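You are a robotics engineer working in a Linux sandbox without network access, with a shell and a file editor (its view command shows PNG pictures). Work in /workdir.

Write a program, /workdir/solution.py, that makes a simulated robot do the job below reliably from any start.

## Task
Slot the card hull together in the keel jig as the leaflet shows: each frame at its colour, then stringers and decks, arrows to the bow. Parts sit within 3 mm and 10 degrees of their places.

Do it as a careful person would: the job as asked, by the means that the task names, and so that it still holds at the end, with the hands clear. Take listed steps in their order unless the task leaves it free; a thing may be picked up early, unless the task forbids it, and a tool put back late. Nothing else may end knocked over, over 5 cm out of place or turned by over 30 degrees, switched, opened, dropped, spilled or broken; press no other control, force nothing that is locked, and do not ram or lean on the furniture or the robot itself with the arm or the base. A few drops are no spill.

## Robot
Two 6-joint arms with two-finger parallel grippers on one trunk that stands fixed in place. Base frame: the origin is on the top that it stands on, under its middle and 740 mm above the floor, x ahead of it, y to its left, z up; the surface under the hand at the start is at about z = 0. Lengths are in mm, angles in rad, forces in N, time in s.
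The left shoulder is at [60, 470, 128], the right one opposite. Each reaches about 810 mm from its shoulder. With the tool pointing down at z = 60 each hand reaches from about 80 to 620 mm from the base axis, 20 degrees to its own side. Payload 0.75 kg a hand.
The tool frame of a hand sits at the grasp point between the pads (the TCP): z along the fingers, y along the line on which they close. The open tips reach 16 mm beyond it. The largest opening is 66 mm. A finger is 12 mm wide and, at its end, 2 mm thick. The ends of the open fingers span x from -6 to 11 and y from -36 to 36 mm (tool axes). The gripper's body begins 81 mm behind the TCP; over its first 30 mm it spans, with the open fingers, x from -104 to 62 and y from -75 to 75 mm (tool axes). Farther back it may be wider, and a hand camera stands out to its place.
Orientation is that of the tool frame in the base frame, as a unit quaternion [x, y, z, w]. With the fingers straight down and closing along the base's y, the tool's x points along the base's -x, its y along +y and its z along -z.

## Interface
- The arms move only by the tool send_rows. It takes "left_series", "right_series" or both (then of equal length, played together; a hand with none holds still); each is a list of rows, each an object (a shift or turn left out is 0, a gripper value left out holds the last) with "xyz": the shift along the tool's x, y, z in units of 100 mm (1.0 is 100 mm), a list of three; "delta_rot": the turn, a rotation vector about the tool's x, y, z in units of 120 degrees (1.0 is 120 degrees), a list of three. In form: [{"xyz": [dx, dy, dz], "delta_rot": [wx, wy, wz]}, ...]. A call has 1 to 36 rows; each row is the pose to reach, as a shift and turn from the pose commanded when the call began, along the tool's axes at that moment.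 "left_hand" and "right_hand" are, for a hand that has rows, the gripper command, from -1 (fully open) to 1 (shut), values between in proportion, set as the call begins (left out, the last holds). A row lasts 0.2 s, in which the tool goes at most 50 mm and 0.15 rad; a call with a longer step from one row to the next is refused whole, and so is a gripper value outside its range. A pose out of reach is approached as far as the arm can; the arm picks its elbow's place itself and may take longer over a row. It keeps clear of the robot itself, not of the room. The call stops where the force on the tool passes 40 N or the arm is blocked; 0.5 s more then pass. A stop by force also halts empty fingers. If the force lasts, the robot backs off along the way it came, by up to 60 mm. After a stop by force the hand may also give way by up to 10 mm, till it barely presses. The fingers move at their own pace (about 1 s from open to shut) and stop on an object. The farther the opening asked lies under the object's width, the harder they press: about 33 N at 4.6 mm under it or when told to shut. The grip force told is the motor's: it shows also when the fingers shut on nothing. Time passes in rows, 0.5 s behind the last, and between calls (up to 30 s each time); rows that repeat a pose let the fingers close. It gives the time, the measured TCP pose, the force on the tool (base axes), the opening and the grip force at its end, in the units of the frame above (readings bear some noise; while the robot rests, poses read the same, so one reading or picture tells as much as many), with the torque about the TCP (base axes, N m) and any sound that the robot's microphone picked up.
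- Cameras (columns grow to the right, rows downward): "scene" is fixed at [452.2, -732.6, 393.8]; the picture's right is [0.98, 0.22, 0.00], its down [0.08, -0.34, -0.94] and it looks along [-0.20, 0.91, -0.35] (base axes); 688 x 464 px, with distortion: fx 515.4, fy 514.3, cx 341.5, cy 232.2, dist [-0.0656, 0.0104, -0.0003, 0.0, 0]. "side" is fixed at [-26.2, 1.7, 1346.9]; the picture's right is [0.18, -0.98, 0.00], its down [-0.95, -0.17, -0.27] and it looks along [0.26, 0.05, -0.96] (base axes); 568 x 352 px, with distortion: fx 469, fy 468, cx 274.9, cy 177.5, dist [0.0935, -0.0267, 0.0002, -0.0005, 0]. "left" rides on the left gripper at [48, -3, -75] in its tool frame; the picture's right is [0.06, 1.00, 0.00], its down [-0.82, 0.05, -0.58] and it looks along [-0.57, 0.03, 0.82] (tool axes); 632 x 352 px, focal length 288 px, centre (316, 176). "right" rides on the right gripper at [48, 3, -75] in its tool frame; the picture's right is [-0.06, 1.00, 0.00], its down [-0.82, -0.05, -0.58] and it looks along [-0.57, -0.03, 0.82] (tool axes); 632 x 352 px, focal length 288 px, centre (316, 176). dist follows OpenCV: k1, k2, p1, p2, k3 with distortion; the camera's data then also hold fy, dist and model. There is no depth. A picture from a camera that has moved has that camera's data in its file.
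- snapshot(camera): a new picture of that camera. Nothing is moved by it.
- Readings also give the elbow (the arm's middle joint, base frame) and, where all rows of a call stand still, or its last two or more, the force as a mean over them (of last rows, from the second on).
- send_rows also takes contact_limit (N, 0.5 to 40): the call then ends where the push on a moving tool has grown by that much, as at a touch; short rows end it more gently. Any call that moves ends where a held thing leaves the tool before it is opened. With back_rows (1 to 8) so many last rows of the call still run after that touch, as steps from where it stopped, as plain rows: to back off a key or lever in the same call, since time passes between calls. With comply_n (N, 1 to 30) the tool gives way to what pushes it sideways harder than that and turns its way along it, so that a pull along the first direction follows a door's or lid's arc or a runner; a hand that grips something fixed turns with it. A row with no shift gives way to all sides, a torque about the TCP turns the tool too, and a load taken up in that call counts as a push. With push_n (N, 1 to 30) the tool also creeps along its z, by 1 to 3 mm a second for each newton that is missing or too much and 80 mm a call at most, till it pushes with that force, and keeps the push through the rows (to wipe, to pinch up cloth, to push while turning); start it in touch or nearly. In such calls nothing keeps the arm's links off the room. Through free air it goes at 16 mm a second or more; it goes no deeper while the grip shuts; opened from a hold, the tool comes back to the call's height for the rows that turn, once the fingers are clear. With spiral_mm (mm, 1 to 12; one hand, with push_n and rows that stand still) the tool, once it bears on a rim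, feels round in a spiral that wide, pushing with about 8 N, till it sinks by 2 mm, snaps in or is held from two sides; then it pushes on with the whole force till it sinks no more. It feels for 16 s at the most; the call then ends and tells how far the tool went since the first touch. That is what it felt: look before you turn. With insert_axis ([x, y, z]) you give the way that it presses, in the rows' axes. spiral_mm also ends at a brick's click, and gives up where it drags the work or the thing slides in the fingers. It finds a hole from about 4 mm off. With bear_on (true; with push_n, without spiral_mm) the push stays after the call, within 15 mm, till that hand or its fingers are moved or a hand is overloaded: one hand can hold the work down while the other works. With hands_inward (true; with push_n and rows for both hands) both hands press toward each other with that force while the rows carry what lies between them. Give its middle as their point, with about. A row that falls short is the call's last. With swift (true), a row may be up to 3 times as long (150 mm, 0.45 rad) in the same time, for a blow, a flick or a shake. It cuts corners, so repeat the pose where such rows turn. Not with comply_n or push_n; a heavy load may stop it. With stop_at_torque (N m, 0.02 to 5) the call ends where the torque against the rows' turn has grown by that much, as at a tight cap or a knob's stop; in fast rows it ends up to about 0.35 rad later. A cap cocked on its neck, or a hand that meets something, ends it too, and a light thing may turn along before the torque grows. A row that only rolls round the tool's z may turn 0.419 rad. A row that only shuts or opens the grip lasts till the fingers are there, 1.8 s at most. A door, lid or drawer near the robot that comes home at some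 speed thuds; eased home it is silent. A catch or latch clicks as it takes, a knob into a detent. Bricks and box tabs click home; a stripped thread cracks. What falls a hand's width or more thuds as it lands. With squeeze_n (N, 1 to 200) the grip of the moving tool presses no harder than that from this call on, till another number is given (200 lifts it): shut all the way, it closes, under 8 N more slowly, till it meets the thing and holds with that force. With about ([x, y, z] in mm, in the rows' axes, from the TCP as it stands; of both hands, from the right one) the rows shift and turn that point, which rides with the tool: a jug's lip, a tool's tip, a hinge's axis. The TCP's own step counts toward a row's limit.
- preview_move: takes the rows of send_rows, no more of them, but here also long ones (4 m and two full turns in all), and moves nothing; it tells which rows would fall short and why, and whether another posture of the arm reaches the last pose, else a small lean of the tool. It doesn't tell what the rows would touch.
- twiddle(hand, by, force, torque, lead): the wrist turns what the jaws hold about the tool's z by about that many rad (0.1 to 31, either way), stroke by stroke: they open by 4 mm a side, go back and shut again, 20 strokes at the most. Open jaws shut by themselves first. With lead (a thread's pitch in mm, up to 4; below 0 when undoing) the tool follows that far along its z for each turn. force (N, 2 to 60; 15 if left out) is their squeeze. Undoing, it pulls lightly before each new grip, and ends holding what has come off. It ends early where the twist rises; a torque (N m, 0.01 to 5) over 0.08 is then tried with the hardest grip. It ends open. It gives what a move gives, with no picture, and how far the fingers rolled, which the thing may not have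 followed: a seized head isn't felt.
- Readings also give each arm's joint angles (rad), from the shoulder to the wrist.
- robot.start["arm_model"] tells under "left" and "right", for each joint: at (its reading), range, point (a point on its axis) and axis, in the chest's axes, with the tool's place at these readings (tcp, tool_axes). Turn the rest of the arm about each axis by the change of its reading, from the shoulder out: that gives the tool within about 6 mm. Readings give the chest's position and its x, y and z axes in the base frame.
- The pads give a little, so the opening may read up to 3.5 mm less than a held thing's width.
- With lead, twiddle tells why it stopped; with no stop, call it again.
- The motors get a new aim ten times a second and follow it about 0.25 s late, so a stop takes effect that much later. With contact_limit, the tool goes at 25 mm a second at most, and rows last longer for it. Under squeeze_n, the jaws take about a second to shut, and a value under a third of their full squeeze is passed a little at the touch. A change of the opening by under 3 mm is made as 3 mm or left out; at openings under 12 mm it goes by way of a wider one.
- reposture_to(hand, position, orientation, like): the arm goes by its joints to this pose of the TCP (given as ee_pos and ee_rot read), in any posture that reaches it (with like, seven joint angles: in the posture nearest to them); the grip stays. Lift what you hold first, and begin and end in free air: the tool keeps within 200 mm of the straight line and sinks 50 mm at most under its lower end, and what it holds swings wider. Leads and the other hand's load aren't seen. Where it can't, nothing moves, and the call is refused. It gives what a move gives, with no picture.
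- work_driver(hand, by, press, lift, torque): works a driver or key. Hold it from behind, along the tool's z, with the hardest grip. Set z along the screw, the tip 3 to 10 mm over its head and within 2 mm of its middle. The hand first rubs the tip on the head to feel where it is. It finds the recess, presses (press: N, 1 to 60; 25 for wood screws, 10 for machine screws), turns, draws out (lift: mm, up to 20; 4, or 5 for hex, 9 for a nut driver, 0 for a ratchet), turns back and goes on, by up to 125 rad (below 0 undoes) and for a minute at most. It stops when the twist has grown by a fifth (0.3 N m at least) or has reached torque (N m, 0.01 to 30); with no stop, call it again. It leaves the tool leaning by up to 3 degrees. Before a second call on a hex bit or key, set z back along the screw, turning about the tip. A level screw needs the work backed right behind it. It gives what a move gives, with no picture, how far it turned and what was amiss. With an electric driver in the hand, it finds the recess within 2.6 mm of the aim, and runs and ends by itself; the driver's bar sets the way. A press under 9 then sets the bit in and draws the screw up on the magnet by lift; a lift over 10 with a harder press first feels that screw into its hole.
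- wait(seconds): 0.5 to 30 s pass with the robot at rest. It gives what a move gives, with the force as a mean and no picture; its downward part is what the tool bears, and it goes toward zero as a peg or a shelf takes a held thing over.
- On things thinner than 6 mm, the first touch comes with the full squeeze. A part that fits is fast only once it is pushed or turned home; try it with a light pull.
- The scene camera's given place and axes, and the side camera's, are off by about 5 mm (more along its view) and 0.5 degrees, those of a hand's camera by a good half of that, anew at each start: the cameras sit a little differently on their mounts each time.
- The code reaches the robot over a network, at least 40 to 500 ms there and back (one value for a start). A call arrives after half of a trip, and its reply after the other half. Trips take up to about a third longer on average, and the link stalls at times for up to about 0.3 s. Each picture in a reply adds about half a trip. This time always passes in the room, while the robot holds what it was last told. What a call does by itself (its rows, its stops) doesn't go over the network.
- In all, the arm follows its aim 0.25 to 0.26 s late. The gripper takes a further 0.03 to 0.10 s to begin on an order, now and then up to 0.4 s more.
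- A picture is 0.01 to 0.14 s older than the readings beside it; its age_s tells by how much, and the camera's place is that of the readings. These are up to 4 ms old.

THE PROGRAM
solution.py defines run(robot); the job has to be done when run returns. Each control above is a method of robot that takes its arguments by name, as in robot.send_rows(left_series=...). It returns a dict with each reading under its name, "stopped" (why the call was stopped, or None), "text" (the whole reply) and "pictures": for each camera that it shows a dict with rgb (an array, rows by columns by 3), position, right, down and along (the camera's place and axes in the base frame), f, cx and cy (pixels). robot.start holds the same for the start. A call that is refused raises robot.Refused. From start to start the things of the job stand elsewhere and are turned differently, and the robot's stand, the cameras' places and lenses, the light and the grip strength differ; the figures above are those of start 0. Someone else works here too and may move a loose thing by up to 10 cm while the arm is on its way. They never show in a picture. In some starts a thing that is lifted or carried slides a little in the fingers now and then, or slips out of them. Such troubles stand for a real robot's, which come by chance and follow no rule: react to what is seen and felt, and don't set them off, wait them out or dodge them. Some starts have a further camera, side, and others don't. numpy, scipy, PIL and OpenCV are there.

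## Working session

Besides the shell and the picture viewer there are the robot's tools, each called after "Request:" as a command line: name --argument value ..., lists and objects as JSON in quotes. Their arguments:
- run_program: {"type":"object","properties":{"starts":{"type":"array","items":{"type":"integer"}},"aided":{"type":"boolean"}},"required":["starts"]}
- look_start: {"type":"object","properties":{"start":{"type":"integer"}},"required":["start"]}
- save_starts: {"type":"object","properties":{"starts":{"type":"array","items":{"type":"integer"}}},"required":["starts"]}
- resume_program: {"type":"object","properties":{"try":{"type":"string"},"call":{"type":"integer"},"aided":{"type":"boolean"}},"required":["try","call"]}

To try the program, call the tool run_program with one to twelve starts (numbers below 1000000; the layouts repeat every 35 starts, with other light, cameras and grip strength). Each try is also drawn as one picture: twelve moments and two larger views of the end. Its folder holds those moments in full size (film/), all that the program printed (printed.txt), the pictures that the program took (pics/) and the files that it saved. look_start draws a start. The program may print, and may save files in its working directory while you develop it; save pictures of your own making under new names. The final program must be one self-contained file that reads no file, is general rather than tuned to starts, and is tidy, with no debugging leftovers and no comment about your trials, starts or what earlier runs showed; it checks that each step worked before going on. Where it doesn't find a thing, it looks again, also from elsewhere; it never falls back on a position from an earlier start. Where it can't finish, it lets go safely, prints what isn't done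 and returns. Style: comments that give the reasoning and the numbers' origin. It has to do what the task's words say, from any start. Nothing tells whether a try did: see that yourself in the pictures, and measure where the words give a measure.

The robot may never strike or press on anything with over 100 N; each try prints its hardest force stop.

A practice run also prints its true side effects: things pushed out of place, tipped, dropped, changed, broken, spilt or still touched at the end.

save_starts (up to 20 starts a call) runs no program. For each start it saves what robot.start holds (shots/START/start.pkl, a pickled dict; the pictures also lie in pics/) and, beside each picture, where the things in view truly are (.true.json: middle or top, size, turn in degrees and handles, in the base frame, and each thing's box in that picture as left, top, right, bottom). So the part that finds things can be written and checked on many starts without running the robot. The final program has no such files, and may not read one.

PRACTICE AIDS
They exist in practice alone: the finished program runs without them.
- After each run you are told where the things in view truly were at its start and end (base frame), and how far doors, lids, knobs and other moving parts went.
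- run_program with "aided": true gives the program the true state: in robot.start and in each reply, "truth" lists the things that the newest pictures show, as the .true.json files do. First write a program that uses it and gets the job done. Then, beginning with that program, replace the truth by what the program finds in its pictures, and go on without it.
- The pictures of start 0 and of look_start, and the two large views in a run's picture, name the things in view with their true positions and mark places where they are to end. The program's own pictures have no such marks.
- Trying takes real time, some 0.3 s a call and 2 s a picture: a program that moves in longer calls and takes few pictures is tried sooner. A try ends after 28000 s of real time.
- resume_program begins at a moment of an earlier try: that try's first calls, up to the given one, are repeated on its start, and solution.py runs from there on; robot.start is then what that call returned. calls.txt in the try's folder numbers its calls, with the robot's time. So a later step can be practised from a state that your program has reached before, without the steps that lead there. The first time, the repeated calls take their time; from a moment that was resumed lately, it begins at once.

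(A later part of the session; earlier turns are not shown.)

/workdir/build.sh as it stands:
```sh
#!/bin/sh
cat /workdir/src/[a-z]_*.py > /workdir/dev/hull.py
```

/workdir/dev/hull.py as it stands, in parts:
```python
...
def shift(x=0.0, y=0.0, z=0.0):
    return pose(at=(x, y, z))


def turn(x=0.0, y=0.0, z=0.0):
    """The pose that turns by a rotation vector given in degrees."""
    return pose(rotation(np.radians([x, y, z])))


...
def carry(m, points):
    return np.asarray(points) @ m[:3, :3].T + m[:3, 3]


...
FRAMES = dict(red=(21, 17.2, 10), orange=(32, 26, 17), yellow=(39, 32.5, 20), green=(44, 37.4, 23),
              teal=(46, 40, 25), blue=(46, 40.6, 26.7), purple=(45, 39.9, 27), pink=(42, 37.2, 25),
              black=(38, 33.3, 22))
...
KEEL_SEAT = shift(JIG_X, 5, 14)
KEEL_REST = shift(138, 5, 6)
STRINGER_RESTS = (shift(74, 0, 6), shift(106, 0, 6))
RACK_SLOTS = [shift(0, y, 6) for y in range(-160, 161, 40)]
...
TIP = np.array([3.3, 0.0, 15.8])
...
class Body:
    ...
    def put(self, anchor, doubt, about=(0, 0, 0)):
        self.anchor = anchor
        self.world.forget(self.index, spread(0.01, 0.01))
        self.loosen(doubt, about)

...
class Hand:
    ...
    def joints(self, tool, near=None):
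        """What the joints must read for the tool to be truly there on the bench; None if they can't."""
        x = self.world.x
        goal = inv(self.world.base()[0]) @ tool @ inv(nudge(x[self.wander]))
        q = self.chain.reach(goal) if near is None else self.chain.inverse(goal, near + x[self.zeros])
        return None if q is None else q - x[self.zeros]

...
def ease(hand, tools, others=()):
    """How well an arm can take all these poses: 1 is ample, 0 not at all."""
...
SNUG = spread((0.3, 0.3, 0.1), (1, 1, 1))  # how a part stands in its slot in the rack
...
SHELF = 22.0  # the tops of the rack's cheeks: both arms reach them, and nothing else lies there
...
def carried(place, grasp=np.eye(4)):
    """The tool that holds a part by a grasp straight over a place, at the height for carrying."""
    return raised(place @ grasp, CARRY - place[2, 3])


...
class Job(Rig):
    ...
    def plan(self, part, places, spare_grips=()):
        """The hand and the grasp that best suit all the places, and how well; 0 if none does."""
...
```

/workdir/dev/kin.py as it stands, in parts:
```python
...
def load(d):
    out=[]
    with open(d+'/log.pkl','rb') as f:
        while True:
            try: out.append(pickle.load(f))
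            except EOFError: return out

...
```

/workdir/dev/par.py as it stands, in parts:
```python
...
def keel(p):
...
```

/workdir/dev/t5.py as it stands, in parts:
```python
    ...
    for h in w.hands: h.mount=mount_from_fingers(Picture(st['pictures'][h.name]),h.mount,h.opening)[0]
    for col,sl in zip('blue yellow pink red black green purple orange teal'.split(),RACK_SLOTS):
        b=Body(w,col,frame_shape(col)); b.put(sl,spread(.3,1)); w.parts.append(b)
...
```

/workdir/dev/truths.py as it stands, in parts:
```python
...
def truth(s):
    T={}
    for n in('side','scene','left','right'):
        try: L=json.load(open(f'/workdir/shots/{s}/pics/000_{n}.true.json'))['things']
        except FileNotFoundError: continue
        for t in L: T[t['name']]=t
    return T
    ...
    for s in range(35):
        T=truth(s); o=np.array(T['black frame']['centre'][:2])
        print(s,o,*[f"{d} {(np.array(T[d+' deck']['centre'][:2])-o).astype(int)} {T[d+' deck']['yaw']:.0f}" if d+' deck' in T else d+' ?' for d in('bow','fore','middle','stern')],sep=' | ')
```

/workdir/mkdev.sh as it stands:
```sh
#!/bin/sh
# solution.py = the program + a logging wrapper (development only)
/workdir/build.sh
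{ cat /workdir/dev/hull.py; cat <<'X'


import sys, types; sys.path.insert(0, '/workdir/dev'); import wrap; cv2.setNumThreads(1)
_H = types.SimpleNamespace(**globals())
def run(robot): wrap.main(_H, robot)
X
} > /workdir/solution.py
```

```bash
cd /workdir/dev; cat > t6.py <<'X'
# planning only: which hand/grasp for each part in the 35 layouts
from hull import *; import pickle,time,sys; from truths import truth
np.set_printoptions(suppress=True,linewidth=220,precision=1)
class R: start=pickle.load(open('../shots/0/start.pkl','rb'))
seen=set()
for s in range(35):
    T=truth(s); bx,by=T['black frame']['centre'][:2]
    J=Job(R); w=J.world; w.stand=shift(bx,by); print('start',s,'bench',bx,by)
    cols='blue yellow pink red black green purple orange teal'.split()
    J.keel.put(KEEL_REST,SNUG)
    for c,f in zip(FRAMES,J.frames): f.put(RACK_SLOTS[cols.index(c)],SNUG)
    for f,r in zip(J.stringers,STRINGER_RESTS): f.put(r,SNUG)
    for d in J.decks: t=T[d.name]; d.put(shift(t['centre'][0]-bx,t['centre'][1]-by)@turn(z=t['yaw']+90),SNUG)
    def say(p,places,spare=()):
        m,h,g=J.plan(p,places,spare); tools=[t for a in places for t in(a@g,carried(a,g))]
        if not m: return 0,'NONE'
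        return m,f'{h.name[0]} ease {ease(h,tools):.2f} y {carry(g,TIP)[1]:.0f} across {np.abs(g[:3,1]).argmax()} lean {np.degrees(np.arccos(-g[2,2])):.0f} elbow {min(h.joints(t)[2] for t in tools):.2f}'
    for p in (J.parts if (bx,by) not in seen else J.decks):
        seat=KEEL_SEAT@p.seat; a=say(p,[p.place,seat])[1]
        if a=='NONE':
            level=-by
            spots=[shift(0,y,SHELF)@turn(z=yaw) for y in (level,level+40,level-40) if abs(y)<130 for yaw in (0,180,90,-90)]
            pl=[(say(p,[p.place,sh],p.spare_grips),say(p,[sh,seat])) for sh in spots]
            b=max(pl,key=lambda x:min(x[0][0],x[1][0]))
            a+=' | '+b[0][1]+' | '+b[1][1]+f' at {T[p.name]["centre"][:2]}'
        e=float(a.split()[2]) if not a.startswith('NONE') else 0
        if e<0.7: print(f'   {p.name:14}',a,flush=True)
    seen.add((bx,by))
X
cd /workdir && ./mkdev.sh && cd dev && time python3 t6.py
```

```text
start 0 bench 385.0 70.0
   keel           l ease 0.45 y 124 across 0 lean 0 elbow 0.85
   yellow frame   l ease 0.58 y 0 across 1 lean 30 elbow 0.65
   black frame    r ease 0.33 y 0 across 1 lean 35 elbow 0.47
   near stringer  l ease 0.65 y 42 across 0 lean 0 elbow 0.69
   bow deck       NONE | r ease 0.92 y -11 across 0 lean 10 elbow 0.82 | l ease 0.92 y -11 across 0 lean 10 elbow 0.82 at [378.0, -201.0]
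start 1 bench 385.0 70.0
   bow deck       NONE | r ease 0.92 y -11 across 0 lean 10 elbow 0.82 | l ease 0.92 y -11 across 0 lean 10 elbow 0.82 at [433.0, -274.0]
start 2 bench 385.0 20.0
   keel           l ease 0.41 y 124 across 0 lean 10 elbow 0.76
   yellow frame   r ease 0.52 y 0 across 1 lean 25 elbow 0.49
   purple frame   l ease 0.61 y 0 across 1 lean 25 elbow 0.57
   far stringer   l ease 0.59 y 42 across 0 lean 0 elbow 0.53
   near stringer  l ease 0.44 y 42 across 0 lean 10 elbow 0.50
start 3 bench 335.0 20.0
   keel           l ease 0.39 y 82 across 0 lean 0 elbow 0.71
   yellow frame   r ease 0.66 y 0 across 1 lean 20 elbow 0.54
   near stringer  l ease 0.62 y 42 across 0 lean 0 elbow 0.65
   stern deck     l ease 0.59 y 10 across 0 lean 30 elbow 1.16
start 4 bench 385.0 20.0
start 5 bench 335.0 70.0
   keel           l ease 0.42 y 40 across 0 lean 0 elbow 0.77
   black frame    r ease 0.55 y 0 across 1 lean 30 elbow 0.61
   near stringer  l ease 0.68 y 0 across 0 lean 0 elbow 0.73
   bow deck       NONE | r ease 0.96 y -11 across 0 lean 10 elbow 1.02 | l ease 1.00 y -11 across 0 lean 0 elbow 0.90 at [357.0, -222.0]
   stern deck     NONE | l ease 0.63 y 10 across 1 lean 0 elbow 0.93 | r ease 0.88 y 10 across 0 lean 0 elbow 0.78 at [149.0, 327.0]
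start 6 bench 335.0 20.0
   stern deck     NONE | l ease 0.81 y 10 across 0 lean 0 elbow 0.94 | r ease 0.92 y 10 across 0 lean 0 elbow 0.78 at [193.0, 359.0]
start 7 bench 385.0 70.0
   bow deck       NONE | r ease 0.87 y -11 across 0 lean 10 elbow 0.76 | l ease 0.96 y -11 across 0 lean 10 elbow 0.94 at [322.0, -189.0]
   stern deck     NONE | l ease 0.36 y 10 across 0 lean 0 elbow 0.94 | l ease 0.89 y 10 across 0 lean 10 elbow 0.79 at [218.0, 418.0]
start 8 bench 385.0 20.0
   stern deck     NONE | l ease 0.88 y 10 across 0 lean 10 elbow 0.77 | r ease 0.96 y 10 across 0 lean 10 elbow 0.93 at [123.0, 239.0]
start 9 bench 335.0 20.0
   bow deck       NONE | r ease 0.96 y -11 across 0 lean 10 elbow 1.02 | l ease 1.00 y -11 across 0 lean 0 elbow 0.90 at [373.0, -280.0]
   middle deck    r ease 0.67 y 0 across 0 lean 0 elbow 1.45
   stern deck     NONE | l ease 0.79 y 10 across 0 lean 0 elbow 0.89 | r ease 0.92 y 10 across 0 lean 0 elbow 0.78 at [119.0, 285.0]
start 10 bench 335.0 20.0
   bow deck       r ease 0.47 y -11 across 0 lean 30 elbow 0.86
   stern deck     NONE | l ease 0.64 y 10 across 0 lean 20 elbow 1.26 | r ease 1.00 y 10 across 0 lean 0 elbow 0.94 at [86.0, 300.0]
start 11 bench 385.0 120.0
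   keel           l ease 0.36 y 40 across 0 lean 0 elbow 0.65
   near stringer  l ease 0.69 y 0 across 0 lean 0 elbow 0.75
   bow deck       NONE | r ease 0.92 y -11 across 0 lean 10 elbow 0.82 | l ease 0.92 y -11 across 0 lean 10 elbow 0.82 at [432.0, -119.0]
start 12 bench 335.0 120.0
   keel           l ease 0.44 y -2 across 0 lean 0 elbow 0.83
   bow deck       NONE | r ease 0.96 y -11 across 0 lean 10 elbow 1.15 | l ease 0.91 y -11 across 0 lean 0 elbow 0.77 at [303.0, -178.0]
start 13 bench 335.0 70.0
   bow deck       NONE | r ease 1.00 y -11 across 0 lean 0 elbow 0.88 | l ease 1.00 y -11 across 0 lean 0 elbow 0.88 at [295.0, -247.0]
start 14 bench 335.0 20.0
   bow deck       NONE | r ease 0.96 y -11 across 0 lean 10 elbow 1.02 | l ease 1.00 y -11 across 0 lean 0 elbow 0.90 at [347.0, -299.0]
   stern deck     NONE | l ease 0.81 y 10 across 0 lean 0 elbow 0.94 | r ease 0.92 y 10 across 0 lean 0 elbow 0.78 at [110.0, 294.0]
start 15 bench 385.0 70.0
   bow deck       NONE | r ease 0.92 y -11 across 0 lean 10 elbow 0.82 | l ease 0.92 y -11 across 0 lean 10 elbow 0.82 at [469.0, -247.0]
   stern deck     l ease 0.56 y 10 across 0 lean 10 elbow 0.79
start 16 bench 335.0 20.0
   bow deck       NONE | r ease 0.96 y -11 across 0 lean 10 elbow 1.02 | l ease 1.00 y -11 across 0 lean 0 elbow 0.90 at [351.0, -228.0]
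start 17 bench 335.0 20.0
   bow deck       r ease 0.65 y -11 across 0 lean 30 elbow 0.79
   stern deck     l ease 0.24 y 10 across 0 lean 10 elbow 0.40
start 18 bench 335.0 20.0
   bow deck       NONE | r ease 0.96 y -11 across 0 lean 10 elbow 1.02 | l ease 1.00 y -11 across 0 lean 0 elbow 0.90 at [370.0, -261.0]
   stern deck     NONE | l ease 0.53 y 10 across 0 lean 10 elbow 1.03 | r ease 1.00 y 10 across 0 lean 0 elbow 0.94 at [165.0, 328.0]
start 19 bench 385.0 20.0
start 20 bench 335.0 20.0
   stern deck     NONE | l ease 0.76 y 10 across 0 lean 0 elbow 0.94 | r ease 0.92 y 10 across 0 lean 0 elbow 0.78 at [101.0, 281.0]
start 21 bench 385.0 20.0
   stern deck     NONE | l ease 0.81 y 10 across 0 lean 10 elbow 0.83 | r ease 0.96 y 10 across 0 lean 10 elbow 0.93 at [110.0, 291.0]
start 22 bench 385.0 70.0
   bow deck       NONE | r ease 0.80 y -11 across 0 lean 10 elbow 0.98 | l ease 0.87 y -11 across 0 lean 10 elbow 0.76 at [427.0, -163.0]
start 23 bench 385.0 70.0
   bow deck       NONE | r ease 0.87 y -11 across 0 lean 10 elbow 0.76 | l ease 0.96 y -11 across 0 lean 10 elbow 0.94 at [372.0, -227.0]
start 24 bench 335.0 20.0
   middle deck    r ease 0.67 y 0 across 0 lean 0 elbow 1.45
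start 25 bench 385.0 20.0
   stern deck     NONE | l ease 0.88 y 10 across 0 lean 10 elbow 0.77 | r ease 0.96 y 10 across 0 lean 10 elbow 0.93 at [251.0, 322.0]
start 26 bench 335.0 120.0
   bow deck       NONE | r ease 0.96 y -11 across 0 lean 10 elbow 1.02 | l ease 1.00 y -11 across 0 lean 0 elbow 0.90 at [431.0, -179.0]
start 27 bench 385.0 20.0
   bow deck       NONE | r ease 0.92 y -11 across 0 lean 10 elbow 0.82 | l ease 0.92 y -11 across 0 lean 10 elbow 0.82 at [369.0, -236.0]
start 28 bench 335.0 120.0
   bow deck       NONE | r ease 0.96 y -11 across 0 lean 10 elbow 1.15 | l ease 0.91 y -11 across 0 lean 0 elbow 0.77 at [257.0, -171.0]
   middle deck    r ease 0.56 y 0 across 0 lean 0 elbow 0.79
start 29 bench 385.0 20.0
   bow deck       NONE | r ease 0.87 y -11 across 0 lean 10 elbow 0.76 | l ease 0.96 y -11 across 0 lean 10 elbow 0.94 at [368.0, -293.0]
   stern deck     NONE | l ease 0.84 y 10 across 1 lean 0 elbow 0.98 | r ease 0.68 y 10 across 0 lean 20 elbow 0.77 at [144.0, 310.0]
start 30 bench 335.0 70.0
   bow deck       NONE | r ease 0.81 y -11 across 0 lean 0 elbow 0.90 | l ease 0.91 y -11 across 0 lean 0 elbow 0.77 at [472.0, -245.0]
   stern deck     l ease 0.55 y 10 across 0 lean 0 elbow 0.62
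start 31 bench 385.0 70.0
   bow deck       NONE | r ease 0.92 y -11 across 0 lean 10 elbow 0.82 | l ease 0.92 y -11 across 0 lean 10 elbow 0.82 at [423.0, -235.0]
   stern deck     l ease 0.56 y 10 across 0 lean 10 elbow 0.79
start 32 bench 335.0 20.0
   bow deck       NONE | r ease 0.81 y -11 across 0 lean 0 elbow 0.90 | l ease 0.91 y -11 across 0 lean 0 elbow 0.77 at [354.0, -195.0]
   stern deck     NONE | l ease 0.34 y 10 across 1 lean 0 elbow 0.90 | r ease 0.92 y 10 across 0 lean 0 elbow 0.78 at [91.0, 325.0]
start 33 bench 335.0 20.0
   bow deck       NONE | r ease 0.96 y -11 across 0 lean 10 elbow 1.02 | l ease 1.00 y -11 across 0 lean 0 elbow 0.90 at [378.0, -288.0]
start 34 bench 385.0 70.0
   bow deck       NONE | r ease 0.87 y -11 across 0 lean 10 elbow 0.76 | l ease 0.96 y -11 across 0 lean 10 elbow 0.94 at [348.0, -202.0]
real	1m38.022s
user	1m37.686s
sys	0m0.229s
```

Request:
resume_program --try "007_start5" --call 356

```text
start 5: the program ran to its end; ended at 730 s after 188 calls; force stops 1, the hardest at 40 N; side effects: hf deck3 broken; picture: runs/012_start5/film.png
truly, at the start (base frame, mm): keel middle [473.0, 75.0, 36.0], turned -90.0 degrees; red frame middle [335.0, 30.0, 31.0], turned -90.0 degrees; orange frame middle [335.0, 190.0, 31.0], turned -90.0 degrees; yellow frame middle [335.0, -50.0, 31.0], turned -90.0 degrees; green frame middle [335.0, 110.0, 31.0], turned -90.0 degrees; teal frame middle [335.0, 230.0, 31.0], turned -90.0 degrees; blue frame middle [335.0, -90.0, 31.0], turned -90.0 degrees; purple frame middle [335.0, 150.0, 31.0], turned -90.0 degrees; pink frame middle [335.0, -10.0, 31.0], turned -90.0 degrees; black frame middle [335.0, 70.0, 31.0], turned -90.0 degrees; stringer middle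 [409.0, 70.0, 14.0], turned -90.0 degrees; stringer middle [441.0, 70.0, 14.0], turned -90.0 degrees; bow deck middle [357.0, -222.0, 10.0], turned 157.0 degrees; fore deck middle [377.0, 471.0, 10.0], turned -110.0 degrees; middle deck middle [153.0, -208.0, 10.0], turned -66.0 degrees; stern deck middle [149.0, 327.0, 10.0], turned 8.0 degrees
truly, at the end (base frame, mm): keel middle [216.0, 84.0, 50.0], turned -90.0 degrees; yellow frame middle [216.0, 145.0, 48.0], turned -90.0 degrees; green frame middle [216.0, 103.0, 47.0], turned -90.0 degrees; teal frame middle [216.0, 61.0, 46.0], turned -90.0 degrees; blue frame middle [216.0, 19.0, 45.0], turned -90.0 degrees; purple frame middle [216.0, -23.0, 44.0], turned -90.0 degrees; pink frame middle [216.0, -65.0, 43.0], turned -90.0 degrees; black frame middle [216.0, -107.0, 41.0], turned -90.0 degrees; stringer middle [237.0, 41.0, 63.0], turned -90.0 degrees; stringer middle [193.0, 39.0, 61.0], turned -90.0 degrees; bow deck middle [215.0, 239.0, 85.0], turned -90.0 degrees; fore deck middle [215.0, 123.0, 82.0], turned -90.0 degrees; middle deck middle [213.0, 22.0, 89.0], turned -86.0 degrees; stern deck middle [196.0, -36.0, 84.0], turned -92.0 degrees; gun platform middle [200.0, -380.0, 16.0], turned -90.0 degrees; main gun middle [275.0, -383.0, 10.0], turned -90.0 degrees
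 the stern deck in the hand
Trying again: the cameras do not make out the stern deck in the hand.
RECOVER [c539] stern deck
   718.8 c540 l  2 to [-120.  -150.6  113.8] miss [-1.7  1.7 -3.4  0.4 -0.   0. ] open 17.2 grip 12.1 F [-7. 29. -6.]
TROUBLE the stern deck cannot be put in its place
Not done: the stern deck cannot be put in its place.
FINISH [c540]
PUT_BACK [c540] stern deck
   !! send_rows stopped in row 5 (left hand): the force on the tool passed its limit at 40 N (the readings are from after the stop); the commanded pose is now the measured one
TROUBLE the left arm stopped: stopped in row 5 (left hand): the force on the tool passed its limit at 40 N (the readings are from after the stop); the commanded pose is now the measured one
   720.5 c541 l 20 to [-185.3  254.2  112.6] miss [  44.3 -346.5    9.1   -2.2   -1.2  -83.8] open 17.9 grip 7.0 F [-6. 19. -4.]
Not done: the left arm stopped: stopped in row 5 (left hand): the force on the tool passed its limit at 40 N (the readings are from after the stop); the commanded pose is now the measured one.
   726.8 c543 l 22 to [-70.1 228.5 215.9] miss [-0.2 -0.5 -0.9  0.3  0.5  0.1] open 65.9 grip 0.0 F [ 9. -8.  3.]
   729.9 c544 r 10 to [ -69.1 -366.8  216.3] miss [ 2.5 -0.9 -7.7 -0.7  0.9  0.1] open 65.9 grip 0.1 F [-8. -7. -8.]
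Not in place: stern deck.
END keel [213.6  75.1  44. ] off [ 0.   0.8  0.1 -0.  -0.   0. ]
END red frame [214.4 220.   41.2] off [ 0.4 -0.2  0.3 -0.1  0.4  0.5]
END orange frame [214.2 177.6  41.2] off [ 0.2 -0.2  0.2  0.7  0.6  0.1]
END yellow frame [213.4 135.7  41.1] off [-0.2 -0.3  0.1  0.4 -0.2  1.2]
END green frame [213.6  94.   41. ] off [-0.  -0.3  0.1 -0.4  0.1  0.9]
END teal frame [213.7  51.9  40.9] off [0.  0.  0.  0.7 0.3 1.1]
END blue frame [213.5  10.   40.9] off [ 0.1 -0.  -0.1  0.3 -0.2  0.5]
END purple frame [213.4 -31.7  41.1] off [ 0.  -0.1  0.1 -0.6 -0.2  0.9]
END pink frame [213.3 -74.   41. ] off [ 0.1  0.1  0.1  0.5 -0.3  0.2]
END black frame [ 213.4 -116.    41. ] off [-0.1  0.2  0.1  0.7  0.3  0.1]
END far stringer [235.8  31.8  57.7] off [ 0.3  0.7 -0.1  0.2 -1.  -0.2]
END near stringer [191.5  32.2  57.8] off [-0.6  1.  -0.2 -0.   3.6 -0.1]
END bow deck [213.9 231.5  75.7] off [-0.   0.4  0.2 -0.1 -0.2 -0. ]
END fore deck [213.6 115.7  75.5] off [-0.2  0.6  0.1  0.1 -0.1  0.1]
END middle deck [213.3  10.1  75.4] off [-0.3 -0.  -0.1 -0.2  0.  -0. ]
END stern deck [259.8 300.7 199.6] off [ 45.2 384.8 124.1   1.2  -0.4 135.3]
real 371 cpu 29 sim 729.9
```

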